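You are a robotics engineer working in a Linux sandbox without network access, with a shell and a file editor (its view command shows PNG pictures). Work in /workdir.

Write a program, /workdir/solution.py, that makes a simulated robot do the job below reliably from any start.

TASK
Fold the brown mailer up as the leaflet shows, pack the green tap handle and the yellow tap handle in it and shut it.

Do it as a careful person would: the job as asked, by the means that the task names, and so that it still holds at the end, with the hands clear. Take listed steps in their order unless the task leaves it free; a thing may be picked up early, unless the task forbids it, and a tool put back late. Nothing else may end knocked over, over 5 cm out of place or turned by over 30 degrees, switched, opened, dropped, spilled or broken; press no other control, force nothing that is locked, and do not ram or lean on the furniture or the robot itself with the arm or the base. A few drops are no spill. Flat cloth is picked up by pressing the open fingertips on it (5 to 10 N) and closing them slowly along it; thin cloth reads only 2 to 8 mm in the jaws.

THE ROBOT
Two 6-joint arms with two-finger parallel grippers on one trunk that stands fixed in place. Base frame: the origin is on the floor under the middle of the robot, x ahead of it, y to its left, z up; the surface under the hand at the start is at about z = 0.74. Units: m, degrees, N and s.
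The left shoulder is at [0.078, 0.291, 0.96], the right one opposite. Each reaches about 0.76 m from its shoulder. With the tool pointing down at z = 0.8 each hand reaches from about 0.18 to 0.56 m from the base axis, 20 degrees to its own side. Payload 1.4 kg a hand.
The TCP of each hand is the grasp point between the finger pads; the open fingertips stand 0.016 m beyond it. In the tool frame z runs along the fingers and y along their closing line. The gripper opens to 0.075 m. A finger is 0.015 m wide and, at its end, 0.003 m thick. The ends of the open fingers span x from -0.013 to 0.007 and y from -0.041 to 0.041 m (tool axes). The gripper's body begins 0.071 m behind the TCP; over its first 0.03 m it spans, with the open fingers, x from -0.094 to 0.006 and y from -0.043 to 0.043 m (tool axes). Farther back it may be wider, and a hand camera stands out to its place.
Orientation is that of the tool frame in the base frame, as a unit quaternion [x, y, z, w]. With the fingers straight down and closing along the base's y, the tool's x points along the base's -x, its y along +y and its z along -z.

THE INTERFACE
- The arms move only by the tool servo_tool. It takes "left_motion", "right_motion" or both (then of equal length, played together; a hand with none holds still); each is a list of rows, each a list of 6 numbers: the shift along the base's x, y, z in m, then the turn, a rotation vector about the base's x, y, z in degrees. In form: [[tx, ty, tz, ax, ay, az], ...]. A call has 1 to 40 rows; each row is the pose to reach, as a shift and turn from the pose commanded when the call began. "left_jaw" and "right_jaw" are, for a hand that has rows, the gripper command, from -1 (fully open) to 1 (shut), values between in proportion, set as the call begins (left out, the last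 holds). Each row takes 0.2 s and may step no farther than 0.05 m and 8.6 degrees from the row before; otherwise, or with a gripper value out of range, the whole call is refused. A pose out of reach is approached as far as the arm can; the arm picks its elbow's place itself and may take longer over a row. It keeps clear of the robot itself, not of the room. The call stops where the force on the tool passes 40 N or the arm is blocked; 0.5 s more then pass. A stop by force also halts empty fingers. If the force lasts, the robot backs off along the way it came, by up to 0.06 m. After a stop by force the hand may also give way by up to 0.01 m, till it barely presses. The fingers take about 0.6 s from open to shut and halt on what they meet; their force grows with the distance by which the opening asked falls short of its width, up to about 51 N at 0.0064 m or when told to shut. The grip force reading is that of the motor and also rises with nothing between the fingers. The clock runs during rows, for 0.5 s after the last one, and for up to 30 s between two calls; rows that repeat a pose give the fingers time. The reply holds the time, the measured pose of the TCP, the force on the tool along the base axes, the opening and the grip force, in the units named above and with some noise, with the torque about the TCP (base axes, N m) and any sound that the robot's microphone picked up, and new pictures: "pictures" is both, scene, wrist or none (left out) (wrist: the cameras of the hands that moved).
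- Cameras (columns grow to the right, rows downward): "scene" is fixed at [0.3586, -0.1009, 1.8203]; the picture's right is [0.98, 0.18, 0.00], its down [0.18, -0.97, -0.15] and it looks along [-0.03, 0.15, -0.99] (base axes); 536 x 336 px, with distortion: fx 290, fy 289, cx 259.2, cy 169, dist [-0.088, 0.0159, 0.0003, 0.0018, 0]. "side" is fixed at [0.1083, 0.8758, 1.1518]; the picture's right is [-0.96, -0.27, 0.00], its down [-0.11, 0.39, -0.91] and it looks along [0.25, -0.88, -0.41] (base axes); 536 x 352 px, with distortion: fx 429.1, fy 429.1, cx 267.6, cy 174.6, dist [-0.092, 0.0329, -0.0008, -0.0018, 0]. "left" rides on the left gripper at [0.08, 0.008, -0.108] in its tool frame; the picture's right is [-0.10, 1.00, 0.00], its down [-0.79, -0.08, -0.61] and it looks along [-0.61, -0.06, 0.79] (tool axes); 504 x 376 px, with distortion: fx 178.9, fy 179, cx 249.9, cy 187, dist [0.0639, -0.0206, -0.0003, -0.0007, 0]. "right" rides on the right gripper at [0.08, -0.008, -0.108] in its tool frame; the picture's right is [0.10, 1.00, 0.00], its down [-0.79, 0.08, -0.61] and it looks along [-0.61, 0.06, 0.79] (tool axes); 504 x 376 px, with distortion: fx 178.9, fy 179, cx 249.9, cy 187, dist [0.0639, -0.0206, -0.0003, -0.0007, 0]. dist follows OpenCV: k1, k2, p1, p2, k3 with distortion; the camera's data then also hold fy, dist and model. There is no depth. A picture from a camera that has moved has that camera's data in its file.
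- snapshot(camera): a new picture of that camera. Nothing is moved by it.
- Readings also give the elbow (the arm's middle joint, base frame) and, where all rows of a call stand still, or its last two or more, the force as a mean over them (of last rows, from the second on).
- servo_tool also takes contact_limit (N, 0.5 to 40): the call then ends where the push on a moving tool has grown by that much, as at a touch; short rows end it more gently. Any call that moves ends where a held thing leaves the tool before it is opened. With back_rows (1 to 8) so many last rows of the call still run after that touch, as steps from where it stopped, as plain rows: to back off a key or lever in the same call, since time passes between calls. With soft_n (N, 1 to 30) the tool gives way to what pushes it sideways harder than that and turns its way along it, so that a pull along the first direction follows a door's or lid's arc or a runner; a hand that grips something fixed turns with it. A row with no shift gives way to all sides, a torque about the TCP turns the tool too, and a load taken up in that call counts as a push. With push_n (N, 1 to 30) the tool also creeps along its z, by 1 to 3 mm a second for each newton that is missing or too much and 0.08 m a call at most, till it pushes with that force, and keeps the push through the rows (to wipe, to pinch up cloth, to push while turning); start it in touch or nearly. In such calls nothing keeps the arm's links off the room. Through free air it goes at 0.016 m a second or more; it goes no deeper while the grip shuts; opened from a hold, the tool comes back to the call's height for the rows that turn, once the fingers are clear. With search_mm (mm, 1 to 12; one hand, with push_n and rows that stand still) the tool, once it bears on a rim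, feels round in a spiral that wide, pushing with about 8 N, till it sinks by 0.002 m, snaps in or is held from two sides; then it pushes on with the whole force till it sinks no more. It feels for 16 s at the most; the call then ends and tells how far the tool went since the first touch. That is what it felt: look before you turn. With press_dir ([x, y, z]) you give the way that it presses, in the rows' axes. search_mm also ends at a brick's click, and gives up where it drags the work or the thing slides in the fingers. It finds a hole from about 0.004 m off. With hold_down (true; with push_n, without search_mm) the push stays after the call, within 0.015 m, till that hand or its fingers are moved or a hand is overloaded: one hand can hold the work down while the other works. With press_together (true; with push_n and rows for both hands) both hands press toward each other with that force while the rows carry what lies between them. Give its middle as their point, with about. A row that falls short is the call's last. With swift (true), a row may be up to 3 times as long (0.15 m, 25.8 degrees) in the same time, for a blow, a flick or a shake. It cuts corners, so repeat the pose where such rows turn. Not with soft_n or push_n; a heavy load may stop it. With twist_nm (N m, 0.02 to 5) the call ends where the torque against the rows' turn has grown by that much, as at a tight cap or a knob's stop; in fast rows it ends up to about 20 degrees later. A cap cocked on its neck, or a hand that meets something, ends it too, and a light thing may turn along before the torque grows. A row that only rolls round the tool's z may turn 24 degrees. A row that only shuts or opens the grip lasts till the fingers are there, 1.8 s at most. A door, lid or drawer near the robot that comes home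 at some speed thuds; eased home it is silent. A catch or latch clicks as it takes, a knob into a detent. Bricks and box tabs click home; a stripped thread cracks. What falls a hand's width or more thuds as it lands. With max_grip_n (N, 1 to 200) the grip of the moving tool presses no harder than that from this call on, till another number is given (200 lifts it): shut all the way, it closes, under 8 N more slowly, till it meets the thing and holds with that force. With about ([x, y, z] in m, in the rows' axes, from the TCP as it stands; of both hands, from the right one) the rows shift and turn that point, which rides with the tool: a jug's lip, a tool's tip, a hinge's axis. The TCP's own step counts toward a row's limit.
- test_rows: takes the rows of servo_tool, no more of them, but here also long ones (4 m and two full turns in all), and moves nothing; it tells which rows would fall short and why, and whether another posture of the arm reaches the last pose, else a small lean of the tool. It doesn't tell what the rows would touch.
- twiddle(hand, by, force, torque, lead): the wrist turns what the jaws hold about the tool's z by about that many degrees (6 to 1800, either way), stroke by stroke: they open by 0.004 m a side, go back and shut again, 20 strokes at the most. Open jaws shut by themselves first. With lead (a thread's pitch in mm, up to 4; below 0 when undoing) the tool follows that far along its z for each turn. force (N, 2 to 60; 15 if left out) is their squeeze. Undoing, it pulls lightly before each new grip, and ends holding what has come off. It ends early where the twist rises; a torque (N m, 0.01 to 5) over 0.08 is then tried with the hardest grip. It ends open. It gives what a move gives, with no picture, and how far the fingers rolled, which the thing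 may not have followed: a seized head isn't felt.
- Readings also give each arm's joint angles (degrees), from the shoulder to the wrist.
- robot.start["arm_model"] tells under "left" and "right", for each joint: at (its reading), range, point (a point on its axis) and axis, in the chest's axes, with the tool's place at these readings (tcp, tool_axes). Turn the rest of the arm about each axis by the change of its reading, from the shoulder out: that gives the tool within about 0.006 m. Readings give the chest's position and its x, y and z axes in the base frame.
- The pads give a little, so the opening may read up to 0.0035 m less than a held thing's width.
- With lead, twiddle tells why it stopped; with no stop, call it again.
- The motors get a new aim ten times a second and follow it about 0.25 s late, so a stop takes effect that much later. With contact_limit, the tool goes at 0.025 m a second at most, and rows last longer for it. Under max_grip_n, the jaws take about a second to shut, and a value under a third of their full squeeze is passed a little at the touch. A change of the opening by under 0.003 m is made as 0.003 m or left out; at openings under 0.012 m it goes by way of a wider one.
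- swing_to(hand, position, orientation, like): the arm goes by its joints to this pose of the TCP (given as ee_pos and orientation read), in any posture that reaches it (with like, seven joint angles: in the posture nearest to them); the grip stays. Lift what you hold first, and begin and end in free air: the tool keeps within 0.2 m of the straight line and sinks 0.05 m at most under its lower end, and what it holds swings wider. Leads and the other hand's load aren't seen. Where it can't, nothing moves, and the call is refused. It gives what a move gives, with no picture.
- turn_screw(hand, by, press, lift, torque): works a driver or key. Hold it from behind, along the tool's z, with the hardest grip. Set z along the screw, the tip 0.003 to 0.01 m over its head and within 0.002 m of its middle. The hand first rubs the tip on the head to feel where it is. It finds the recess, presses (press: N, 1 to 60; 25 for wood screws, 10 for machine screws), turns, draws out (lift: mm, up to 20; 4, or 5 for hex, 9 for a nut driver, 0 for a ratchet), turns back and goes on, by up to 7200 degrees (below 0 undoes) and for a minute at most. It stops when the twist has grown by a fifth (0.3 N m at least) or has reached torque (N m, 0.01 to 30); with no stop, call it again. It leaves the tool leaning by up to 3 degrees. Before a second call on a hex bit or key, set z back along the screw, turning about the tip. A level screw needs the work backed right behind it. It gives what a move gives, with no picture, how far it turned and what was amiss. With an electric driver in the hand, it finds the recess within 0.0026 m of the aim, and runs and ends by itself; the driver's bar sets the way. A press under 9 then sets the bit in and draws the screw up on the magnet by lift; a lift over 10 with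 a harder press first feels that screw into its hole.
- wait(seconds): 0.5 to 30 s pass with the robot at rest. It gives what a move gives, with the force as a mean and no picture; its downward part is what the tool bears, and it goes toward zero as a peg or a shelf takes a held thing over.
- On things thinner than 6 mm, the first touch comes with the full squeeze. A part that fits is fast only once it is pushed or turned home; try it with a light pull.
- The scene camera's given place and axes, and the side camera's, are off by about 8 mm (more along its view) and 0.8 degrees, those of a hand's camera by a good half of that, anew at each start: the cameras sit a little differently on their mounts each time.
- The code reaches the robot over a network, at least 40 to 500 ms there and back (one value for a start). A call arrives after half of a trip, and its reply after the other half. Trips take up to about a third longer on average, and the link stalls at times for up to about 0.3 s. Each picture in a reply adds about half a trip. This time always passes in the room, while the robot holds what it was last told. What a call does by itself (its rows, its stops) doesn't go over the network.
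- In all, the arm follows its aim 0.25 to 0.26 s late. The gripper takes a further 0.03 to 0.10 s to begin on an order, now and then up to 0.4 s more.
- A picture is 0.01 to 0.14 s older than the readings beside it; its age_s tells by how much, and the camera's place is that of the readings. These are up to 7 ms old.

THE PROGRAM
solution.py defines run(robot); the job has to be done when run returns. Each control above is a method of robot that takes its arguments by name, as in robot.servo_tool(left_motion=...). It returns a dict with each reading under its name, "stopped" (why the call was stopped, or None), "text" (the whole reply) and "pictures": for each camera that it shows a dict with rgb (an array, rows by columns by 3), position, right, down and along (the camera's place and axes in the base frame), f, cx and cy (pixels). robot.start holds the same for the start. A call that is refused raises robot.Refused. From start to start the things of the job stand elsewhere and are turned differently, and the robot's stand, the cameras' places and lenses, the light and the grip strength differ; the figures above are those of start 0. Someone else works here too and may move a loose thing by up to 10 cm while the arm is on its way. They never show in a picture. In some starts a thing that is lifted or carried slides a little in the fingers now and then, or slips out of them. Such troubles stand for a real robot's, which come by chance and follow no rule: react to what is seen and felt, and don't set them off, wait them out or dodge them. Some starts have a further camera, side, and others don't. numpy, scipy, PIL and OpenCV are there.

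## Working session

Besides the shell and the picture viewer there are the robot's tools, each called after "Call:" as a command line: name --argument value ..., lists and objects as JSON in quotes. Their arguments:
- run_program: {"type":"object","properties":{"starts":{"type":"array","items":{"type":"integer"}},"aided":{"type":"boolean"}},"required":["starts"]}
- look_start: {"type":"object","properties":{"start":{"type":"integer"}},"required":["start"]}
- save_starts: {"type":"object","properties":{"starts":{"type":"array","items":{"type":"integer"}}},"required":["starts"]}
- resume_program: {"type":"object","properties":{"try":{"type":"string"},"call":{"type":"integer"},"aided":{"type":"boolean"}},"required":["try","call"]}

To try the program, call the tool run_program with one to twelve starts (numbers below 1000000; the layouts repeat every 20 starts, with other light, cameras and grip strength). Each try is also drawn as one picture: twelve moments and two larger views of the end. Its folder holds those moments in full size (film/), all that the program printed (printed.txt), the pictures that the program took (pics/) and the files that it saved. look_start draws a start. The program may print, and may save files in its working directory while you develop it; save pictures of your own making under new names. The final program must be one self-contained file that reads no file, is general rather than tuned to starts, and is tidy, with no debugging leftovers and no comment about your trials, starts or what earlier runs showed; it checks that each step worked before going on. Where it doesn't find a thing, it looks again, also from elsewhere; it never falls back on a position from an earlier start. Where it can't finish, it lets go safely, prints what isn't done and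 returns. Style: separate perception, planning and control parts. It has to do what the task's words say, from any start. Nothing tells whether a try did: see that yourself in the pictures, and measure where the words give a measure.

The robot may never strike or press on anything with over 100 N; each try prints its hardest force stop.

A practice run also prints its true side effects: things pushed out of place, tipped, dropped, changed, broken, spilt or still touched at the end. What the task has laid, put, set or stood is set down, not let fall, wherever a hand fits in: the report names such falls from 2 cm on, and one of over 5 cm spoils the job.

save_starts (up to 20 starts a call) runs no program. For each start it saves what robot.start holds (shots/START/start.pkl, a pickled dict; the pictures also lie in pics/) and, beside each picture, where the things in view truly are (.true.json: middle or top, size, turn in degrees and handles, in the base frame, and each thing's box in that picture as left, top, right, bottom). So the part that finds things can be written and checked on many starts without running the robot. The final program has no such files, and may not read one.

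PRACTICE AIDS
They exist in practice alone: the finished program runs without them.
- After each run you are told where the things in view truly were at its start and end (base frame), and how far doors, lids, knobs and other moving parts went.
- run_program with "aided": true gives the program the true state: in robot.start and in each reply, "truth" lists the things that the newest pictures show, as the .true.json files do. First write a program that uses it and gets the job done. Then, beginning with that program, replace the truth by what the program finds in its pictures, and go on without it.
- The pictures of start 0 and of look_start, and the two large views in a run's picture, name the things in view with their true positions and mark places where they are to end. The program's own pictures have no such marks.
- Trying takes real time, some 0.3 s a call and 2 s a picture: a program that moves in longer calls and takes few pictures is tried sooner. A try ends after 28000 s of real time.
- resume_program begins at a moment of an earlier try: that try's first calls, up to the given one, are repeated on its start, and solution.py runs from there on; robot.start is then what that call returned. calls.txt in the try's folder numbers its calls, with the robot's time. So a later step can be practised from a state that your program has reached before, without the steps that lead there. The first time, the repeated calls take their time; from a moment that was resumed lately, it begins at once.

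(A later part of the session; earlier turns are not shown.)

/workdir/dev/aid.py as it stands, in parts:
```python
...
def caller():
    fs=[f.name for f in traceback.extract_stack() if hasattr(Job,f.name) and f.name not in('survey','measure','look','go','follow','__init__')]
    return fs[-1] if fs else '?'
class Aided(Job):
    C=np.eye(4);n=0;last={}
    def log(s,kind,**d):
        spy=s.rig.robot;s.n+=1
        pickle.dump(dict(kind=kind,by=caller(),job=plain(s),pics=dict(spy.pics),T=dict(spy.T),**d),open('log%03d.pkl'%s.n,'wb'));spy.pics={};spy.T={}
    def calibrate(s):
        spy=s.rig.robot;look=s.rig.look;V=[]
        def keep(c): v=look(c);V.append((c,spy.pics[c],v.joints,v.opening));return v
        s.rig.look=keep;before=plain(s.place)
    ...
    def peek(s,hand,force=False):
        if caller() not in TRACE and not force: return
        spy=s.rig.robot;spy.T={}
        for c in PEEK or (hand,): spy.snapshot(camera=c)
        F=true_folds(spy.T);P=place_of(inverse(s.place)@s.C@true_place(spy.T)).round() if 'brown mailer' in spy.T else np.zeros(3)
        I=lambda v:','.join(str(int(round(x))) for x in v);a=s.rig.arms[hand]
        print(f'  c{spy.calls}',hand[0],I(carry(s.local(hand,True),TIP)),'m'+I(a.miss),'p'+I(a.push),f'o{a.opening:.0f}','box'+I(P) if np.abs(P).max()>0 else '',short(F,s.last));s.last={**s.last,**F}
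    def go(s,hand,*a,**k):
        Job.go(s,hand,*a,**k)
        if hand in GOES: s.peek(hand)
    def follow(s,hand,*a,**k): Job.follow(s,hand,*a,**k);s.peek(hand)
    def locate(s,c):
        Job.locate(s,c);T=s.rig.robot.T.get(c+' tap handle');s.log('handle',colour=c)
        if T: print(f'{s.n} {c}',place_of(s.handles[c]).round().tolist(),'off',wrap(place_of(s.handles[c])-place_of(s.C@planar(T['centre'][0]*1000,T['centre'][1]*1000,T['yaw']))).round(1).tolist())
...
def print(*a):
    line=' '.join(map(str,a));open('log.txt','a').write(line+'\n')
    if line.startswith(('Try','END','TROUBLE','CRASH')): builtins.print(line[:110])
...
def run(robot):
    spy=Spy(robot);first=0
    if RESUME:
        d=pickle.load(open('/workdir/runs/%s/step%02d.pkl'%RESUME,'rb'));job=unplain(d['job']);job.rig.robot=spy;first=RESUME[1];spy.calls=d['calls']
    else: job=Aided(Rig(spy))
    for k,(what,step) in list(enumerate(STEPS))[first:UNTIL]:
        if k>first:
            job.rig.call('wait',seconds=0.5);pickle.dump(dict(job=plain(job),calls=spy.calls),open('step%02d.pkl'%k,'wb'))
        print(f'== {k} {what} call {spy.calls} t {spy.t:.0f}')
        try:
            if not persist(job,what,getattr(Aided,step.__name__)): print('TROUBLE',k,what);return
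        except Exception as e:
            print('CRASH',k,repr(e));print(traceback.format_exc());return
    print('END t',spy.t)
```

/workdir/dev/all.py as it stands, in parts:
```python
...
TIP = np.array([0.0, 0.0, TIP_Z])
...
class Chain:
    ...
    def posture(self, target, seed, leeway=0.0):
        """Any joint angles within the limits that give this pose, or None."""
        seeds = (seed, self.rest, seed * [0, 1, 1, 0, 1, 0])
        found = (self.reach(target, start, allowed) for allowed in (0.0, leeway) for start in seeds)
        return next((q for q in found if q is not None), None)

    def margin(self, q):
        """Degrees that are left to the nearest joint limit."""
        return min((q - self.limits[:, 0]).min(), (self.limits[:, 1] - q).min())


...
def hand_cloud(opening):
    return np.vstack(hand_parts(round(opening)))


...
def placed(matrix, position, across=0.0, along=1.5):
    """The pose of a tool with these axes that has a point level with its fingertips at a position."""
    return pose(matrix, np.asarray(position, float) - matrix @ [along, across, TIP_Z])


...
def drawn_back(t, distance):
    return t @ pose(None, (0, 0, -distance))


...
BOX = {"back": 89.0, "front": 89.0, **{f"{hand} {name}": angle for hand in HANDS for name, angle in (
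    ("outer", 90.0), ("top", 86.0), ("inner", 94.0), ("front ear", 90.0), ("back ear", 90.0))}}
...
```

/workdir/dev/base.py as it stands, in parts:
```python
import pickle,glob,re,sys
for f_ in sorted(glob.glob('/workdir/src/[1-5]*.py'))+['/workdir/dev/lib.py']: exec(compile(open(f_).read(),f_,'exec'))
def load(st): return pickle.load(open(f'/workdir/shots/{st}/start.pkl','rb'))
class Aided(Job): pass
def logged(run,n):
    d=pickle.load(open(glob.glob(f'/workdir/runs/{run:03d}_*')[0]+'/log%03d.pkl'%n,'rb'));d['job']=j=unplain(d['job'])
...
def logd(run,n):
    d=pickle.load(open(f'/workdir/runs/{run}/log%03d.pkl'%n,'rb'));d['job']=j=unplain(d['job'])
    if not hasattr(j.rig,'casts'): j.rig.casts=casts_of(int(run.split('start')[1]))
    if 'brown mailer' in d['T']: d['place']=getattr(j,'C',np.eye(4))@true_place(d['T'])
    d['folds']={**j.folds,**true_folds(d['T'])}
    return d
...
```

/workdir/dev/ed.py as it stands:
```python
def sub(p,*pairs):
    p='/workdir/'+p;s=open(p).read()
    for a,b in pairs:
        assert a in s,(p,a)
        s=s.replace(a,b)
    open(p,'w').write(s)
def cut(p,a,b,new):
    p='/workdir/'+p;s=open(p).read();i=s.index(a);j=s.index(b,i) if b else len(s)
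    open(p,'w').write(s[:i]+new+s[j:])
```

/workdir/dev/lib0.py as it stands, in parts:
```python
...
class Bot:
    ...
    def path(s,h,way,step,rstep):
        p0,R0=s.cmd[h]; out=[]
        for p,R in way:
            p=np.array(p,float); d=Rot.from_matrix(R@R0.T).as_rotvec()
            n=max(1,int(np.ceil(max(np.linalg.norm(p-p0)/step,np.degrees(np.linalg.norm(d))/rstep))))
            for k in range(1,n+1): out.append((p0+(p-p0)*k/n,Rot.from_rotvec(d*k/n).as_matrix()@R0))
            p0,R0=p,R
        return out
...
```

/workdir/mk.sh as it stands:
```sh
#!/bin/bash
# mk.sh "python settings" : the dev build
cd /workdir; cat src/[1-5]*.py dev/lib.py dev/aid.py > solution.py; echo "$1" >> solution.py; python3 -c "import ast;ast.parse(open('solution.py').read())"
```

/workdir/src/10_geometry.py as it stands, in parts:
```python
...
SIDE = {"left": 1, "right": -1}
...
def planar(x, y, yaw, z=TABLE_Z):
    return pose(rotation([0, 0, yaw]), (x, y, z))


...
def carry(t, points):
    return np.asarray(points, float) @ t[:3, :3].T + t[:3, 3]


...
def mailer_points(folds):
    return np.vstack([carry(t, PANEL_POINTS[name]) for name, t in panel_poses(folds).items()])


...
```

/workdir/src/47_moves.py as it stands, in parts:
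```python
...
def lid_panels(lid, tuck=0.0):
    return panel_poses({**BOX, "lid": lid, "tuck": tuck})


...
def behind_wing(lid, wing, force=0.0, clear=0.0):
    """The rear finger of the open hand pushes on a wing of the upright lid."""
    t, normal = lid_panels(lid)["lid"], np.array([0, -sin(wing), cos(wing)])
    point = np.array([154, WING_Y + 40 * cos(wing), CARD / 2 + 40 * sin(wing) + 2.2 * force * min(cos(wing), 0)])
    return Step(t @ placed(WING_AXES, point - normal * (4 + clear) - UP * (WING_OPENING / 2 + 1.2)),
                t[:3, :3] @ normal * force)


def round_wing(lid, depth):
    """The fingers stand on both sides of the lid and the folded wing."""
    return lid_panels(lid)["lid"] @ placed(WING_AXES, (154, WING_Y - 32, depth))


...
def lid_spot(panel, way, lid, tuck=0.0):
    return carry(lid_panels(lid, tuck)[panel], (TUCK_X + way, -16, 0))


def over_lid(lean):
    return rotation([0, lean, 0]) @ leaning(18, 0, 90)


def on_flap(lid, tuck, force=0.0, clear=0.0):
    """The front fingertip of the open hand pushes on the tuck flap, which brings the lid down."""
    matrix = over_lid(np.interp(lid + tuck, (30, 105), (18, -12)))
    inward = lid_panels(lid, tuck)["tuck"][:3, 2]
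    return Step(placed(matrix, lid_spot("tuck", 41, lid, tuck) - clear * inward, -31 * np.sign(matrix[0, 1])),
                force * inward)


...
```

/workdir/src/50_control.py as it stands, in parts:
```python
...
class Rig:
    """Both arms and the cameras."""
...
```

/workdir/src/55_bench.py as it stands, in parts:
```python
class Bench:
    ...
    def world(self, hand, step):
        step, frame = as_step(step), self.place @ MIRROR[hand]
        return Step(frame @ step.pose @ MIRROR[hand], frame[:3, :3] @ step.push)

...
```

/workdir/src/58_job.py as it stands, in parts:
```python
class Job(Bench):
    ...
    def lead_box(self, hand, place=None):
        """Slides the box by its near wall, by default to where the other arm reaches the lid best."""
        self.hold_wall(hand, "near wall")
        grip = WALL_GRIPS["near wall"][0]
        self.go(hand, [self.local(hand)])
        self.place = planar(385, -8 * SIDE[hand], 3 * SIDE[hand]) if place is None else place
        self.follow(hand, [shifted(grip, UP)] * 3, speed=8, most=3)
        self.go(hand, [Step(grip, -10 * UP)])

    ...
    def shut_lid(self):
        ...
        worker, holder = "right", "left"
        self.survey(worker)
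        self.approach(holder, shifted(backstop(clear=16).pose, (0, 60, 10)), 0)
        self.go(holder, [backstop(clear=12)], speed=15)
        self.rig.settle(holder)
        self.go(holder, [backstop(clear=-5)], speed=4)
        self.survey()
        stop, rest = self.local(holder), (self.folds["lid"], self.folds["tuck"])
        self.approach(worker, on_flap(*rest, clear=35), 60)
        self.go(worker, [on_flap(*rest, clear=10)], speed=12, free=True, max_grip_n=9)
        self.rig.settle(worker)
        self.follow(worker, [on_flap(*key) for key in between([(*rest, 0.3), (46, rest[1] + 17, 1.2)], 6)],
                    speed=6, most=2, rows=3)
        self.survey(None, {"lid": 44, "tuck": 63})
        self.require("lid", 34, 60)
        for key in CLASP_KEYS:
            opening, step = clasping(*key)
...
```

```bash
cd /workdir; grep -n "== 11" -A60 runs/077_start7/log.txt | cut -c1-170 | head -70; cat dev/t9.py
```

```text
136:== 11 fold the tuck flap call 823 t 1328
137-53 fold_tuck c827 [433.7, -8.3, 3.2] d[0, 0, 0] 
138-  pinch the near wall 2.4
139-54 fold_tuck c843 [387.9, 7.3, -2.8] d[3, -1, 0] 
140-  pinch the tuck flap 2.2
141-55 fold_tuck c857 [386.9, 8.3, -2.8] d[-1, 1, 0] lid=-3 tuck=52
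142-== 12 fold the wings call 858 t 1392
143-  pinch a folded wing 6.6
144-56 fold_wing c890 [386.9, 8.3, -2.8] d[0, 0, 0] lid=-7 Lw=96
145-57 fold_wings c897 [386.9, 8.3, -2.8] d[0, 0, 0] tuck=45
146-  pinch the near wall 2.4
147-58 fold_wings c912 [384.7, -8.6, 2.2] d[0, -1, -1] 
148-  pinch a folded wing 6.6
149-59 fold_wing c944 [384.7, -7.6, 2.2] d[0, 1, 0] Rw=95
150-== 13 shut the lid call 953 t 1539
151-60 shut_lid c957 [363.8, -0.4, 0.2] d[2, 0, 0] 
152-   c961 l [0. 0. 0.]  l:[73 20 46]m[-1  0 -2]p[0 0 0] r:[ 30 170 176]m[ 0  0 -1]p[0 0 0]
153-   c967 l [0. 0. 0.]  l:[57 20 43]m[-1  0  1]p[0 0 0] r:[ 30 170 176]m[ 0  0 -1]p[0 0 0]
154-61 shut_lid c970 [363.8, -0.4, 0.2] d[0, 0, 0] 
155-   c974 r [0. 0. 0.]  l:[56 20 43]m[-1  0  1]p[0 0 0] r:[ 66 -18 209]m[ 0 -1  0]p[0 0 0]
156-   c986 r [0. 0. 0.] lid=41 tuck=63 l:[56 20 43]m[0 0 0]p[0 0 0] r:[-28 -18 136]m[-1  0 -2]p[-1  0 -1]
157-   c1006 r [0. 0. 0.] lid=63 tuck=113 l:[55 18 42]m[1 1 1]p[-3  1  0] r:[-26 -17  85]m[1 0 0]p[ 4  0 -4]
158-   c1009 l [ 1. -0.  0.]  l:[57 19 42]m[-1  0  1]p[0 0 0] r:[-26 -17  85]m[1 0 0]p[ 4  0 -4]
159-   c1012 r [ 1. -0.  0.] tuck=106 l:[58 19 42]m[-2  0  1]p[0 0 0] r:[-29 -18  83]m[ 0 -1  0]p[ 0  0 -4]
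160-   c1015 r [ 1. -0.  0.]  l:[58 19 42]m[-2  0  1]p[0 0 0] r:[-30 -19  83]m[-4 -1 -2]p[ 0  0 -4]
161-   c1018 r [ 1. -0.  0.]  l:[58 19 42]m[-2  0  1]p[0 0 0] r:[-30 -19  84]m[-10  -2  -5]p[ 0  0 -4]
162-   c1021 r [ 1. -0.  0.] lid=71 tuck=103 l:[57 19 42]m[-2  0  1]p[0 0 0] r:[-36 -19  76]m[-9 -1 -4]p[ 0  0 -5]
163-   c1024 r [-0. -1.  0.] lid=91 tuck=88 l:[57 19 42]m[-2  0  1]p[0 0 0] r:[-42 -17  56]m[-5  0  4]p[ 0  0 -9]
164-62 shut_lid c1031 [363.8, -1.4, 0.2] d[0, -1, 0] 
165-END t 1634.8
from base import *
for run,n in(('077_start3',37),('077_start7',42),('077_start12',40),('077_start16',36)):
    d=logd(run,n);j=d['job'];j.place=d['place'];F=d['folds'];print(run,d['by'],place_of(j.place),{AB[k]:round(a) for k,a in F.items() if k in("lid","back","right wing")});arm=j.rig.arms['right'];print(' offsets',arm.nominal.rest-arm.chain.rest)
    P=panel_poses(F);tree=cKDTree(np.vstack([carry(j.place@P[k],PANEL_POINTS[k]) for k in('right wing','lid')]))
    bite,arc=SIDE_FLAP.flick(0);steps=arc[::5]+[arc[-1]]+[s for o,s in SIDE_FLAP.rolling()][5::2];q=arm.q
    for st in steps:
        w=j.world('right',st);q=arm.chain.posture(w.pose,q,LEEWAY);parts=arm_parts(arm.chain,q,60)
        print('  ',carry(st.pose,TIP).round(),q.round(),'m%.0f'%arm.chain.margin(q),'turn',rotation_vector(arm.chain.forward(q)@inverse(w.pose)).round(),[int(tree.query(p)[0].min()) for p in parts])
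```

```bash
cd /workdir/dev; cat src 2>/dev/null; cat ../src/20_kinematics.py | sed -n 1,162p
```

```text
# ======================================================================================
# Kinematics
# ======================================================================================

JOINTS = [0, 1, 3, 4, 5, 6]
TIP_Z = 16.0
TIP = np.array([0.0, 0.0, TIP_Z])
LEEWAY = 8.0
JAW_SPAN = 75.0


class Chain:
    """An arm's kinematics, from the model that the robot gives of itself."""

    def __init__(self, model, chest):
        self.rest = np.array(model["at"])[JOINTS]
        self.limits = np.array(model["range"])[JOINTS]
        self.points = carry(chest, np.array(model["point"])[JOINTS] * 1000)
        self.axes = unit(np.array(model["axis"])[JOINTS]) @ chest[:3, :3].T
        x, _, z = model["tool_axes"]
        self.tool = chest @ pose(axes(z, x), np.array(model["tcp"]) * 1000)

    def corrected(self, offsets):
        """The chain of an arm whose joints truly stand so far beyond their readings."""
        chain = copy(self)
        chain.rest = self.rest - offsets
        return chain

    def joints(self, q):
        """The tool's pose, and a point on each joint's axis and that axis."""
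        r, t = np.eye(3), np.zeros(3)
        points, directions = np.empty((6, 3)), np.empty((6, 3))
        for i in range(6):
            points[i], directions[i] = r @ self.points[i] + t, r @ self.axes[i]
            r = r @ rotation(self.axes[i] * (q[i] - self.rest[i]))
            t = points[i] - r @ self.points[i]
        return pose(r, t) @ self.tool, points, directions

    def forward(self, q):
        return self.joints(q)[0]

    def jacobian(self, q, point=(0, 0, 0)):
        """Shift (mm) of a point of the tool and turn (radians) for a radian of each joint."""
        tool, points, directions = self.joints(q)
        return tool, np.vstack([np.cross(directions, carry(tool, point) - points).T, directions.T])

    def weight(self, q):
        """Roughly the torque (N mm) that the arm's weight puts on each joint."""
        tool, points, directions = self.joints(q)
        middles = np.array([(points[1] + points[2]) / 2, (points[2] + points[3]) / 2, points[4],
                            carry(tool, (-30, 0, -100))])
        borne = np.arange(6)[:, None] <= [1, 2, 3, 5]
        return (np.cross(directions[:, None], middles - points[:, None])[..., 2] * borne) @ [-13.7, -9.8, -4.9, -7.8]

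    def solve(self, target, seed):
        """Joint angles near the seed that give this pose, or None."""
        q = np.array(seed, float)
        weight = np.array([1, 1, 1, 200, 200, 200.0])
        for _ in range(40):
            tool, jacobian = self.jacobian(q)
            error = weight * np.r_[target[:3, 3] - tool[:3, 3],
                                   np.radians(rotation_vector(target[:3, :3] @ tool[:3, :3].T))]
            if np.abs(error).max() < 0.01:
                return q
            a = jacobian * weight[:, None]
            step = np.degrees(np.linalg.solve(a.T @ a + np.eye(6), a.T @ error))
            q += step * min(1.0, 20.0 / np.abs(step).max())
        return None

    def reach(self, target, seed, leeway=0.0):
        """Joint angles near the seed and within the limits that give this pose, or None.
        At a limit the fingertips keep their place, and the tool may be turned by the leeway."""
        def errors(q):
            tool = self.forward(q)
            return np.r_[5 * (carry(tool, TIP) - carry(target, TIP)), rotation_vector(target @ inverse(tool))]

        q = self.solve(target, seed)
        if q is not None and self.margin(q) > 2:
            return q
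        if leeway:
            low, high = (self.limits + [2, -2]).T
            fit = least_squares(errors, np.clip(seed, low + 0.1, high - 0.1), bounds=(low, high), max_nfev=30)
            return fit.x if np.linalg.norm(fit.fun) < leeway else None

    def posture(self, target, seed, leeway=0.0):
        """Any joint angles within the limits that give this pose, or None."""
        seeds = (seed, self.rest, seed * [0, 1, 1, 0, 1, 0])
        found = (self.reach(target, start, allowed) for allowed in (0.0, leeway) for start in seeds)
        return next((q for q in found if q is not None), None)

    def margin(self, q):
        """Degrees that are left to the nearest joint limit."""
        return min((q - self.limits[:, 0]).min(), (self.limits[:, 1] - q).min())


def box_points(low, high, spacing=10.0):
    """Points on the faces of a box."""
    ticks = [np.linspace(a, b, max(2, int(round((b - a) / spacing)) + 1)) for a, b in zip(low, high)]
    grid = np.stack(np.meshgrid(*ticks), axis=-1).reshape(-1, 3)
    return grid[((grid == low) | (grid == high)).any(axis=1)]


def finger_points(opening):
    """Points on the finger on the tool's +y side, in the tool's frame."""
    profile = np.array([(16, -4, 2.3), (0, -19, 4.9), (-10, -29, 6.8), (-30, -50, 14), (-40, -68, 18.5),
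                        (-50, -94, 23), (-58, -94, 24)])
    points = []
    for z in np.r_[np.arange(16, -10, -3.0), np.arange(-10, -59, -6.0)]:
        heel, thick = (np.interp(-z, -profile[:, 0], profile[:, k]) for k in (1, 2))
        for x in np.linspace(heel, 7, int((7 - heel) / (3 if z > -10 else 7)) + 2):
            points += [(x, opening / 2 + t, z) for t in (0, thick)]
    return np.array(points)


@lru_cache
def hand_parts(opening):
    """Points on each of the gripper's parts, in the tool's frame: fingers, body, motors, camera."""
    angles, heights = lattice(np.arange(0, 360, 20), np.arange(-190, -85, 10)).T
    finger = finger_points(opening)
    return [finger, finger * [1, -1, 1], box_points((-94, -43, -88), (6, 43, -58)),
            np.c_[-44 + 30 * cos(angles), 30 * sin(angles), heights],
            box_points((-10, -12, -122), (70, 12, -106)), box_points((68, -20, -122), (94, 20, -95))]


def hand_cloud(opening):
    return np.vstack(hand_parts(round(opening)))


def link_balls(chain, q):
    """Middles and radii of balls that cover the arm's links and wrist motors."""
    _, points, directions = chain.joints(q)
    middles = [*np.linspace(points[1], points[2], 8), *np.linspace(points[2], points[3], 10),
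               points[3] + 15 * directions[3], points[3] - 15 * directions[3],
               *(points[4] + reach * directions[4] for reach in (-40, -15, 10, 32))]
    return np.array(middles), np.array([45.0] * 8 + [40.0] * 12 + [38.0] * 4)


BALL = unit(box_points((-1, -1, -1), (1, 1, 1), 0.4))


def arm_parts(chain, q, opening):
    """Points on each of an arm's parts, in the base frame."""
    middles, radii = link_balls(chain, q)
    balls = middles[:, None] + radii[:, None, None] * BALL
    return ([carry(chain.forward(q), part) for part in hand_parts(round(opening))]
            + [link.reshape(-1, 3) for link in np.split(balls, [8, 20])])


def trunk_distance(points):
    """Distance from the space that the robot keeps free before its trunk."""
    beyond = np.stack([points[:, 0] - 165.0, points[:, 2] - 915.0, np.abs(points[:, 1]) - 450.0], axis=1)
    return np.linalg.norm(np.maximum(beyond, 0), axis=1) + np.minimum(beyond.max(axis=1), 0)


HAND_CORNERS = hand_cloud(JAW_SPAN)[ConvexHull(hand_cloud(JAW_SPAN)).vertices]


def trunk_gap(chain, q):
    middles, radii = link_balls(chain, q)
    return min(trunk_distance(carry(chain.forward(q), HAND_CORNERS)).min(), (trunk_distance(middles) - radii)[8:].min())
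```

```bash
cd /workdir/dev; cat > t10.py <<'EOF'
from base import *
d=logd('077_start7',61);j=d['job'];arm=j.rig.arms['right'];j.place=planar(362,0,0);print(arm.chain.limits.T)
for lid,tuck in((-20,42),(-14,45),(-5,45),(15,52),(46,62)):
  for clear in(25,10,0):
    row=[]
    for lean in(-18,-12,-6,0,6,12,18):
        m=over_lid(lean);inward=lid_panels(lid,tuck)['tuck'][:3,2]
        t=placed(m,lid_spot('tuck',41,lid,tuck)-clear*inward,-31*np.sign(m[0,1]))
        q=arm.chain.posture(j.world('right',t).pose,arm.q)
        P=carry(t,hand_cloud(60));F={**BOX,'lid':lid,'tuck':tuck,'left wing':95,'right wing':95}
        gap=cKDTree(mailer_points(F)).query(P)[0].min()
        row.append('   --   ' if q is None else f'{arm.chain.margin(q):3.0f}/{gap:4.1f}')
    print(lid,tuck,clear,carry(t,TIP).round(),*row)
EOF
python3 t10.py
```

```text
[[-148.  -88.    2.  -88.    2. -118.]
 [ 173.  118.  175.   88.  178.  118.]]
-20 42 25 [124. -17. 195.]  26/23.4  13/25.0    --       --       --       --       --   
-20 42 10 [110. -17. 189.]  30/ 8.6  20/10.0    --       --       --       --       --   
-20 42 0 [101. -17. 186.]  33/ 0.3  23/ 0.4  10/ 0.6    --       --       --       --   
-14 45 25 [107. -17. 199.]  28/25.0  18/24.8    --       --       --       --       --   
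-14 45 10 [ 94. -17. 191.]  32/10.1  23/10.0  11/ 9.9    --       --       --       --   
-14 45 0 [ 85. -17. 186.]  34/ 0.5  25/ 0.6  15/ 0.8    --       --       --       --   
-5 45 25 [ 84. -17. 201.]  31/24.8  22/24.7  11/24.6    --       --       --       --   
-5 45 10 [ 72. -17. 191.]  35/ 9.9  26/ 9.8  17/ 9.7   5/ 9.7    --       --       --   
-5 45 0 [ 65. -17. 185.]  37/ 0.7  29/ 0.9  20/ 1.0  10/ 1.2    --       --       --   
15 52 25 [ 28. -17. 190.]  38/24.5  32/24.5  24/24.5  17/24.6   8/24.7    --       --   
15 52 10 [ 22. -17. 176.]  42/ 9.7  35/ 9.7  28/ 9.7  21/ 9.8  13/ 9.9   4/10.0    --   
15 52 0 [ 18. -17. 167.]  44/ 1.4  38/ 1.4  31/ 1.3  24/ 1.1  16/ 1.0   7/ 0.9    --   
46 62 25 [-38. -17. 135.]  53/24.9  48/24.8  42/22.0  37/17.6  31/12.6  25/ 7.2  19/ 2.5
46 62 10 [-33. -17. 121.]  56/10.1  51/10.0  45/ 9.9  39/ 9.9  33/ 5.5  27/ 1.8  21/ 1.4
46 62 0 [-30. -17. 111.]  58/ 0.7  53/ 0.6  47/ 0.5  41/ 0.5  35/ 0.5  29/ 0.6  22/ 0.4
```

```bash
cd /workdir/dev; cat > t11.py <<'EOF'
from base import *
d=logd('077_start7',61);j=d['job'];arm=j.rig.arms['right'];arm.chain=arm.nominal
for X,Y,yaw in((385,-8,3),(370,-8,3),(385,10,3),(385,-30,3),(385,-8,-5),(385,-8,10)):
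  j.place=planar(X,Y,yaw)
  for lid in(-20,-14,-5):
    row=[]
    for t in(drawn_back(behind_wing(lid,0,clear=14).pose,38),behind_wing(lid,0,clear=14).pose,behind_wing(lid,60).pose,behind_wing(lid,145,3).pose,round_wing(lid,3)):
        q=arm.chain.posture(j.world('right',t).pose,arm.q)
        row.append('   --   ' if q is None else f'{arm.chain.margin(q):3.0f}/j{np.argmin(np.minimum(q-arm.chain.limits[:,0],arm.chain.limits[:,1]-q))}')
    print(X,Y,yaw,lid,*row,q.round())
EOF
python3 t11.py
```

```text
385 -8 3 -20    --      8/j3  20/j3  20/j5  19/j5 [ 8. 54. 82. 56. 34. 99.]
385 -8 3 -14   6/j3  17/j3  29/j3  19/j5  19/j5 [ 9. 50. 89. 47. 35. 99.]
385 -8 3 -5  20/j3  30/j3  32/j5  19/j5  18/j5 [  9.  44.  99.  33.  36. 100.]
370 -8 3 -20    --     12/j3  23/j3  19/j5  18/j5 [  9.  51.  88.  53.  34. 100.]
370 -8 3 -14  10/j3  21/j3  31/j5  19/j5  18/j5 [  9.  47.  95.  44.  35. 100.]
370 -8 3 -5  23/j3  33/j3  32/j5  18/j5  18/j5 [  9.  42. 104.  31.  36. 100.]
385 10 3 -20    --     11/j3  24/j3  16/j5  15/j5 [ 11.  54.  83.  53.  34. 103.]
385 10 3 -14  10/j3  21/j3  27/j5  15/j5  14/j5 [ 11.  49.  90.  44.  35. 104.]
385 10 3 -5  24/j3  31/j5  27/j5  15/j5  14/j5 [ 11.  44. 100.  30.  36. 104.]
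385 -30 3 -20    --      3/j3  16/j3  24/j5  24/j5 [ 5. 55. 81. 61. 35. 94.]
385 -30 3 -14    --     13/j3  25/j3  24/j5  24/j5 [ 6. 50. 88. 52. 35. 94.]
385 -30 3 -5  15/j3  25/j3  35/j4  24/j5  23/j5 [ 6. 45. 98. 38. 36. 95.]
385 -8 -5 -20  17/j3  25/j5  21/j5   7/j5   7/j5 [  7.  45.  99.  38.  34. 111.]
385 -8 -5 -14  25/j3  25/j5  20/j5   7/j5   6/j5 [  8.  42. 105.  29.  35. 112.]
385 -8 -5 -5  32/j5  25/j5  20/j5   6/j5   5/j5 [  8.  37. 114.  16.  37. 113.]
385 -8 10 -20    --       --      5/j3  13/j3  15/j3 [10. 63. 65. 73. 36. 89.]
385 -8 10 -14    --       --     14/j3  23/j3  25/j3 [10. 58. 74. 63. 36. 89.]
385 -8 10 -5    --     13/j3  27/j3  29/j5  29/j5 [10. 51. 85. 49. 36. 89.]
```

```bash
cd /workdir; cat > /tmp/e.py <<'EOF'
import sys; sys.path.insert(0,'/workdir/dev')
from ed import *
sub('src/47_moves.py',('matrix = over_lid(np.interp(lid + tuck, (30, 105), (18, -12)))','matrix = over_lid(-14)'))
sub('src/58_job.py',('on_flap(*rest, clear=35)','on_flap(*rest, clear=28)'),('planar(385, -8 * SIDE[hand], 3 * SIDE[hand])','planar(376, -4 * SIDE[hand], SIDE[hand])'))
EOF
python3 /tmp/e.py; cd dev; time python3 dry.py 0
```

```text
0 2 square_blank/slide:163 {'arms': 4}
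0 3 crease_walls:212 {'joint': 7}
0 3 crease_walls/hold:218 {'trunk': 2}
0 5 raise_front_wall:254 {'trunk': 3}
real	0m25.876s
user	0m25.744s
sys	0m0.133s
```

```bash
cd /workdir; cat > /tmp/e.py <<'EOF'
import sys; sys.path.insert(0,'/workdir/dev')
from ed import *
cut('dev/aid.py','    def go(s,hand,*a,**k):','    def locate(','')
sub('dev/aid.py',('class Aided(Job):','''class Traced(Rig):
    def move(s,paths,*a,**k):
        Rig.move(s,paths,*a,**k)
        if not k.get('free') and 'job' in NOW: NOW['job'].peek(list(paths)[0])
NOW={}
class Aided(Job):'''),('job=Aided(Rig(spy))','job=Aided(Traced(spy))\n    NOW["job"]=job'),
("not in('survey','measure','look','go','follow','__init__')","not in('survey','measure','look','go','follow','__init__','peek')"))
sub('dev/lib.py',("'Rig',","'Rig','Traced',"))
sub('dev/base.py',('class Aided(Job): pass','class Aided(Job): pass\nclass Traced(Rig): pass'))
EOF
python3 /tmp/e.py; cat dev/aid.py | sed -n 18,80p; ./mk.sh "UNTIL=99;TRIES=3;TRACE=('fold_ears','fold_wing','shut_lid');PEEK=()"
```

```text
class Traced(Rig):
    def move(s,paths,*a,**k):
        Rig.move(s,paths,*a,**k)
        if not k.get('free') and 'job' in NOW: NOW['job'].peek(list(paths)[0])
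NOW={}
class Aided(Job):
    C=np.eye(4);n=0;last={}
    def log(s,kind,**d):
        spy=s.rig.robot;s.n+=1
        pickle.dump(dict(kind=kind,by=caller(),job=plain(s),pics=dict(spy.pics),T=dict(spy.T),**d),open('log%03d.pkl'%s.n,'wb'));spy.pics={};spy.T={}
    def calibrate(s):
        spy=s.rig.robot;look=s.rig.look;V=[]
        def keep(c): v=look(c);V.append((c,spy.pics[c],v.joints,v.opening));return v
        s.rig.look=keep;before=plain(s.place)
        try: Job.calibrate(s)
        finally: del s.rig.look;s.log('cal',views=V,before=before)
        s.rig.look('scene')
        if 'brown mailer' in spy.T:
            t=true_place(spy.T);s.C=s.place@inverse(t);print('cal: place off',place_of(s.place)-place_of(t),'leaflet',place_of(s.leaflet))
    def measure(s,views,changed):
        spy=s.rig.robot;T=dict(spy.T);s.log('survey',changed=changed);F=true_folds(T);was=s.place;t0=time.process_time()
        place,folds,fit=track(views,s.place,s.folds,changed,s.locked)
        e=place_of(place)-place_of(s.C@true_place(T)) if 'brown mailer' in T else np.full(3,np.nan)
        bad=' '.join(f"{AB[k]}~{folds[k]:.0f}/{a:.0f}" for k,a in F.items() if abs(folds[k]-a)>3.5)
        print(f"{s.n} {caller()} c{spy.calls} {place_of(place).round(1).tolist()} d{(place_of(place)-place_of(was)).round().astype(int).tolist()} e{e.round(1).tolist()} fit{fit:.0f}",short(F,s.last),'|',bad);s.last={**s.last,**F}
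        if fit<50: raise Trouble("the pictures do not show the mailer as it should be")
        s.place,s.folds=place,folds
    def regauge(s,c,grasp):
        g=Job.regauge(s,c,grasp);T=s.rig.robot.T.get(c+' tap handle');a=s.rig.arms[HANDLES[c]]
        if T: print('  regauge',c,round(g[0,3],1),'true',(inverse(s.C@planar(T['centre'][0]*1000,T['centre'][1]*1000,T['yaw']))@a.pose)[:2,3].round(1),'o',round(a.opening,1))
        return g
    def peek(s,hand,force=False):
        if caller() not in TRACE and not force: return
        spy=s.rig.robot;spy.T={}
        for c in PEEK or (hand,): spy.snapshot(camera=c)
        F=true_folds(spy.T);P=place_of(inverse(s.place)@s.C@true_place(spy.T)).round() if 'brown mailer' in spy.T else np.zeros(3)
        I=lambda v:','.join(str(int(round(x))) for x in v);a=s.rig.arms[hand]
        print(f'  c{spy.calls}',hand[0],I(carry(s.local(hand,True),TIP)),'m'+I(a.miss),'p'+I(a.push),f'o{a.opening:.0f}','box'+I(P) if np.abs(P).max()>0 else '',short(F,s.last));s.last={**s.last,**F}
    def locate(s,c):
        Job.locate(s,c);T=s.rig.robot.T.get(c+' tap handle');s.log('handle',colour=c)
        if T: print(f'{s.n} {c}',place_of(s.handles[c]).round().tolist(),'off',wrap(place_of(s.handles[c])-place_of(s.C@planar(T['centre'][0]*1000,T['centre'][1]*1000,T['yaw']))).round(1).tolist())
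    def pinch(s,hand,what,*a):
        try: Job.pinch(s,hand,what,*a)
        finally: print('  pinch',what,round(s.rig.arms[hand].opening,1))
    def release(s):
        e=sys.exc_info()[1];print('  at',[f'{f.name}:{f.lineno}' for f in traceback.extract_tb(e.__traceback__)][1:]) if e else 0
        spy=s.rig.robot;spy.T={}
        for c in ('scene',*HANDS): spy.snapshot(camera=c)
        print('  state',short(true_folds(spy.T)));s.log('fail');Job.release(s)
import sys,builtins
def print(*a):
    line=' '.join(map(str,a));open('log.txt','a').write(line+'\n')
    if line.startswith(('Try','END','TROUBLE','CRASH')): builtins.print(line[:110])
TRACE=();PEEK=HANDS;GOES=HANDS;RESUME=None;UNTIL=99
def run(robot):
    spy=Spy(robot);first=0
    if RESUME:
        d=pickle.load(open('/workdir/runs/%s/step%02d.pkl'%RESUME,'rb'));job=unplain(d['job']);job.rig.robot=spy;first=RESUME[1];spy.calls=d['calls']
    else: job=Aided(Traced(spy))
    NOW["job"]=job
    for k,(what,step) in list(enumerate(STEPS))[first:UNTIL]:
        if k>first:
            job.rig.call('wait',seconds=0.5);pickle.dump(dict(job=plain(job),calls=spy.calls),open('step%02d.pkl'%k,'wb'))
```

Call:
run_program --starts '[100,101,102,103,104,105,106,107,108,109,111,112]' --aided true

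```text
start 100: the program ran to its end; ended at 382 s after 231 calls; force stops 0; side effects: none; picture: runs/080_start100/film.png
truly, at the start (base frame, m): brown mailer middle [0.266, 0.028, 0.741], turned -76.0 degrees; green tap handle middle [0.395, 0.402, 0.749], turned 145.0 degrees; brown mailer inside top [0.27, 0.029, 0.743], turned -76.0 degrees; yellow tap handle middle [0.473, -0.235, 0.749], turned -28.0 degrees; brown mailer left back ear middle [0.314, 0.166, 0.741], turned to 0.0 degrees (shut 90.0, open 0.0); brown mailer left wall top middle [0.225, 0.19, 0.741], turned to -0.0 degrees (shut 90.0, open 0.0); brown mailer left outer wall middle [0.233, 0.157, 0.741], turned to -0.0 degrees (shut 90.0, open 0.0); brown mailer left inner wall middle [0.216, 0.222, 0.741], turned to -0.0 degrees (shut 90.0, open 0.0); brown mailer left lid wing middle [0.395, 0.179, 0.741], turned to 0.0 degrees (shut 90.0, open 0.0); brown mailer left front ear middle [0.158, 0.126, 0.741], turned to -0.0 degrees (shut 90.0, open 0.0); brown mailer back wall middle [0.346, 0.048, 0.741], turned to -0.0 degrees (shut 90.0, open 0.0); brown mailer lid middle [0.424, 0.068, 0.741], turned to -0.0 degrees (shut 90.0, open 0.0); brown mailer front wall middle [0.187, 0.007, 0.741], turned to 0.0 degrees (shut 90.0, open 0.0); brown mailer tuck flap middle [0.498, 0.088, 0.741], turned to -0.0 degrees (shut 90.0, open 0.0); brown mailer right inner wall middle [0.317, -0.167, 0.741], turned to -0.0 degrees (shut 90.0, open 0.0); brown mailer right back ear middle [0.375, -0.071, 0.741], turned to 0.0 degrees (shut 90.0, open 0.0)
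truly, at the end (base frame, m): brown mailer middle [0.321, 0.0, 0.742], turned -95.0 degrees; green tap handle middle [0.421, 0.404, 0.749], turned 179.0 degrees; brown mailer inside top [0.325, -0.001, 0.743], turned -95.0 degrees; yellow tap handle middle [0.401, -0.42, 0.749], turned -1.0 degrees; brown mailer left inner wall middle [0.34, 0.2, 0.742], turned to -0.0 degrees (shut 90.0, open 0.0); brown mailer right inner wall middle [0.302, -0.2, 0.742], turned to -0.0 degrees (shut 90.0, open 0.0); brown mailer left wall top middle [0.337, 0.167, 0.742], turned to -0.0 degrees (shut 90.0, open 0.0); brown mailer right wall top middle [0.306, -0.167, 0.742], turned to 0.0 degrees (shut 90.0, open 0.0); brown mailer left outer wall middle [0.333, 0.133, 0.742], turned to 0.0 degrees (shut 90.0, open 0.0)
truly, parts that move: brown mailer left back ear turns from 90 (shut) to 0 (open) degrees: 0 at the start, 0 to 0.1 on the way, 0.1 at the end; brown mailer left wall top turns from 90 (shut) to 0 (open) degrees: -0 at the start, -0 to -0 on the way, -0 at the end; brown mailer left outer wall turns from 90 (shut) to 0 (open) degrees: -0 at the start, -0 to -0 on the way, 0 at the end; brown mailer left inner wall turns from 90 (shut) to 0 (open) degrees: -0 at the start, -0 to -0 on the way, -0 at the end; brown mailer left lid wing turns from 90 (shut) to 0 (open) degrees: 0 at the start, 0 to 0.4 on the way, 0.2 at the end; brown mailer left front ear turns from 90 (shut) to 0 (open) degrees: -0 at the start, -0 to -0 on the way, 0 at the end; brown mailer back wall turns from 90 (shut) to 0 (open) degrees: -0 at the start, -0 to 0.1 on the way, 0 at the end; brown mailer lid turns from 90 (shut) to 0 (open) degrees: -0 at the start, -0 to -0 on the way, -0 at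 the end
Try 1 to crease the front and back walls: the crease of the right wing stands at -1 degrees.
Try 2 to crease the front and back walls: the crease of the right wing stands at -1 degrees.
Try 3 to crease the front and back walls: the crease of the right wing stands at -0 degrees.
TROUBLE 3 crease the front and back walls

start 101: the program ran to its end; ended at 1759 s after 1049 calls; force stops 0; side effects: none; picture: runs/080_start101/film.png
truly, at the start (base frame, m): brown mailer middle [0.283, -0.032, 0.741], turned -88.0 degrees; green tap handle middle [0.378, 0.335, 0.749], turned -87.0 degrees; brown mailer inside top [0.287, -0.032, 0.743], turned -88.0 degrees; yellow tap handle middle [0.343, -0.287, 0.749], turned -179.0 degrees; brown mailer left outer wall middle [0.279, 0.102, 0.741], turned to -0.0 degrees (shut 90.0, open 0.0); brown mailer right outer wall middle [0.287, -0.166, 0.741], turned to -0.0 degrees (shut 90.0, open 0.0); brown mailer left back ear middle [0.36, 0.093, 0.741], turned to 0.0 degrees (shut 90.0, open 0.0); brown mailer left wall top middle [0.279, 0.136, 0.741], turned to -0.0 degrees (shut 90.0, open 0.0); brown mailer right back ear middle [0.367, -0.152, 0.741], turned to 0.0 degrees (shut 90.0, open 0.0); brown mailer right wall top middle [0.288, -0.199, 0.741], turned to -0.0 degrees (shut 90.0, open 0.0); brown mailer left inner wall middle [0.278, 0.169, 0.741], turned to -0.0 degrees (shut 90.0, open 0.0); brown mailer back wall middle [0.365, -0.029, 0.741], turned to -0.0 degrees (shut 90.0, open 0.0); brown mailer right front ear middle [0.206, -0.156, 0.741], turned to -0.0 degrees (shut 90.0, open 0.0); brown mailer right inner wall middle [0.289, -0.232, 0.741], turned to -0.0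 degrees (shut 90.0, open 0.0); brown mailer left front ear middle [0.199, 0.089, 0.741], turned to -0.0 degrees (shut 90.0, open 0.0); brown mailer left lid wing middle [0.442, 0.087, 0.741], turned to 0.0 degrees (shut 90.0, open 0.0)
truly, at the end (base frame, m): brown mailer middle [0.361, 0.009, 0.741], turned -90.0 degrees; green tap handle middle [0.382, 0.008, 0.752], turned -90.0 degrees; brown mailer inside top [0.365, 0.009, 0.743], turned -90.0 degrees; yellow tap handle middle [0.344, 0.007, 0.752], turned -91.0 degrees; brown mailer right lid wing middle [0.394, -0.102, 0.851], turned to 34.6 degrees (shut 90.0, open 0.0)
truly, parts that move: brown mailer left outer wall turns from 90 (shut) to 0 (open) degrees: -0 at the start, -0.1 to 90.4 on the way, 89.6 at the end; brown mailer right outer wall turns from 90 (shut) to 0 (open) degrees: -0 at the start, -0.2 to 90.4 on the way, 89.6 at the end; brown mailer left back ear turns from 90 (shut) to 0 (open) degrees: 0 at the start, -25.6 to 158.1 on the way, 89.5 at the end; brown mailer left wall top turns from 90 (shut) to 0 (open) degrees: -0 at the start, -0.5 to 98.4 on the way, 83.5 at the end; brown mailer right back ear turns from 90 (shut) to 0 (open) degrees: 0 at the start, -25.6 to 156.9 on the way, 89.5 at the end; brown mailer right wall top turns from 90 (shut) to 0 (open) degrees: -0 at the start, -0.1 to 98.6 on the way, 82.5 at the end; brown mailer left inner wall turns from 90 (shut) to 0 (open) degrees: -0 at the start, -0.4 to 111 on the way, 95.8 at the end; brown mailer back wall turns from 90 (shut) to 0 (open) degrees: -0 at the start, -0 to 145.7 on the way, 90.6 at the end
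Try 1 to crease the front and back walls: the crease of the right wing stands at 3 degrees.
Try 1 to fold the ears in: the crease of the left front ear stands at 38 degrees.
Try 1 to roll the left wall in: the crease of the left top stands at -2 degrees.
Try 1 to fold the wings: the left fingers did not get hold of a folded wing.
Try 2 to fold the wings: the right fingers did not get hold of a folded wing.
Try 3 to fold the wings: an arm has no free way to where it has to go.
TROUBLE 11 fold the wings

start 102: the program ran to its end; ended at 1184 s after 682 calls; force stops 0; side effects: none; picture: runs/080_start102/film.png
truly, at the start (base frame, m): brown mailer middle [0.292, 0.077, 0.741], turned -116.0 degrees; green tap handle middle [0.539, 0.387, 0.749], turned -50.0 degrees; brown mailer inside top [0.295, 0.075, 0.743], turned -116.0 degrees; yellow tap handle middle [0.473, -0.218, 0.749], turned -40.0 degrees; brown mailer left front ear middle [0.272, 0.222, 0.741], turned to -0.0 degrees (shut 90.0, open 0.0); brown mailer left inner wall middle [0.378, 0.258, 0.741], turned to -0.0 degrees (shut 90.0, open 0.0); brown mailer left wall top middle [0.364, 0.228, 0.741], turned to -0.0 degrees (shut 90.0, open 0.0); brown mailer right inner wall middle [0.205, -0.104, 0.741], turned to -0.0 degrees (shut 90.0, open 0.0); brown mailer left outer wall middle [0.349, 0.198, 0.741], turned to -0.0 degrees (shut 90.0, open 0.0); brown mailer right lid wing middle [0.389, -0.096, 0.741], turned to 0.0 degrees (shut 90.0, open 0.0); brown mailer right wall top middle [0.219, -0.074, 0.741], turned to -0.0 degrees (shut 90.0, open 0.0); brown mailer right back ear middle [0.311, -0.068, 0.741], turned to 0.0 degrees (shut 90.0, open 0.0);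 brown mailer right outer wall middle [0.234, -0.044, 0.741], turned to -0.0 degrees (shut 90.0, open 0.0)
truly, at the end (base frame, m): brown mailer middle [0.425, -0.008, 0.741], turned -88.0 degrees; green tap handle middle [0.397, 0.409, 0.749], turned 0.0 degrees; brown mailer inside top [0.429, -0.008, 0.743], turned -88.0 degrees; yellow tap handle middle [0.387, -0.415, 0.749], turned -1.0 degrees; brown mailer left inner wall middle [0.418, 0.193, 0.742], turned to -0.0 degrees (shut 90.0, open 0.0); brown mailer right inner wall middle [0.432, -0.209, 0.742], turned to -0.0 degrees (shut 90.0, open 0.0); brown mailer right wall top middle [0.431, -0.176, 0.742], turned to 0.5 degrees (shut 90.0, open 0.0); brown mailer left wall top middle [0.419, 0.16, 0.742], turned to -0.0 degrees (shut 90.0, open 0.0)
truly, parts that move: brown mailer left front ear turns from 90 (shut) to 0 (open) degrees: -0 at the start, -5.2 to 161.7 on the way, 88.7 at the end; brown mailer left inner wall turns from 90 (shut) to 0 (open) degrees: -0 at the start, -0 to -0 on the way, -0 at the end; brown mailer left wall top turns from 90 (shut) to 0 (open) degrees: -0 at the start, -0 to -0 on the way, -0 at the end; brown mailer right inner wall turns from 90 (shut) to 0 (open) degrees: -0 at the start, -0 to 0.1 on the way, -0 at the end; brown mailer left outer wall turns from 90 (shut) to 0 (open) degrees: -0 at the start, -0 to 0.9 on the way, 0.2 at the end; brown mailer right lid wing turns from 90 (shut) to 0 (open) degrees: 0 at the start, 0 to 47.4 on the way, 20.9 at the end; brown mailer right wall top turns from 90 (shut) to 0 (open) degrees: -0 at the start, -0.1 to 0.6 on the way, 0.5 at the end; brown mailer right back ear turns from 90 (shut) to 0 (open) degrees: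 0 at the start, -27.9 to 156.9 on the way, 85.9 at the end
Try 1 to crease the front and back walls: the crease of the right wing stands at -2 degrees.
Try 2 to crease the front and back walls: the crease of the right wing stands at 1 degrees.
Try 1 to fold the ears in: the crease of the right front ear stands at 48 degrees.
Try 2 to fold the ears in: the crease of the left back ear stands at -13 degrees.
Try 3 to fold the ears in: the crease of the left back ear stands at -14 degrees.
TROUBLE 6 fold the ears in

start 103: the program ran to its end; ended at 1714 s after 1118 calls; force stops 0; side effects: none; picture: runs/080_start103/film.png
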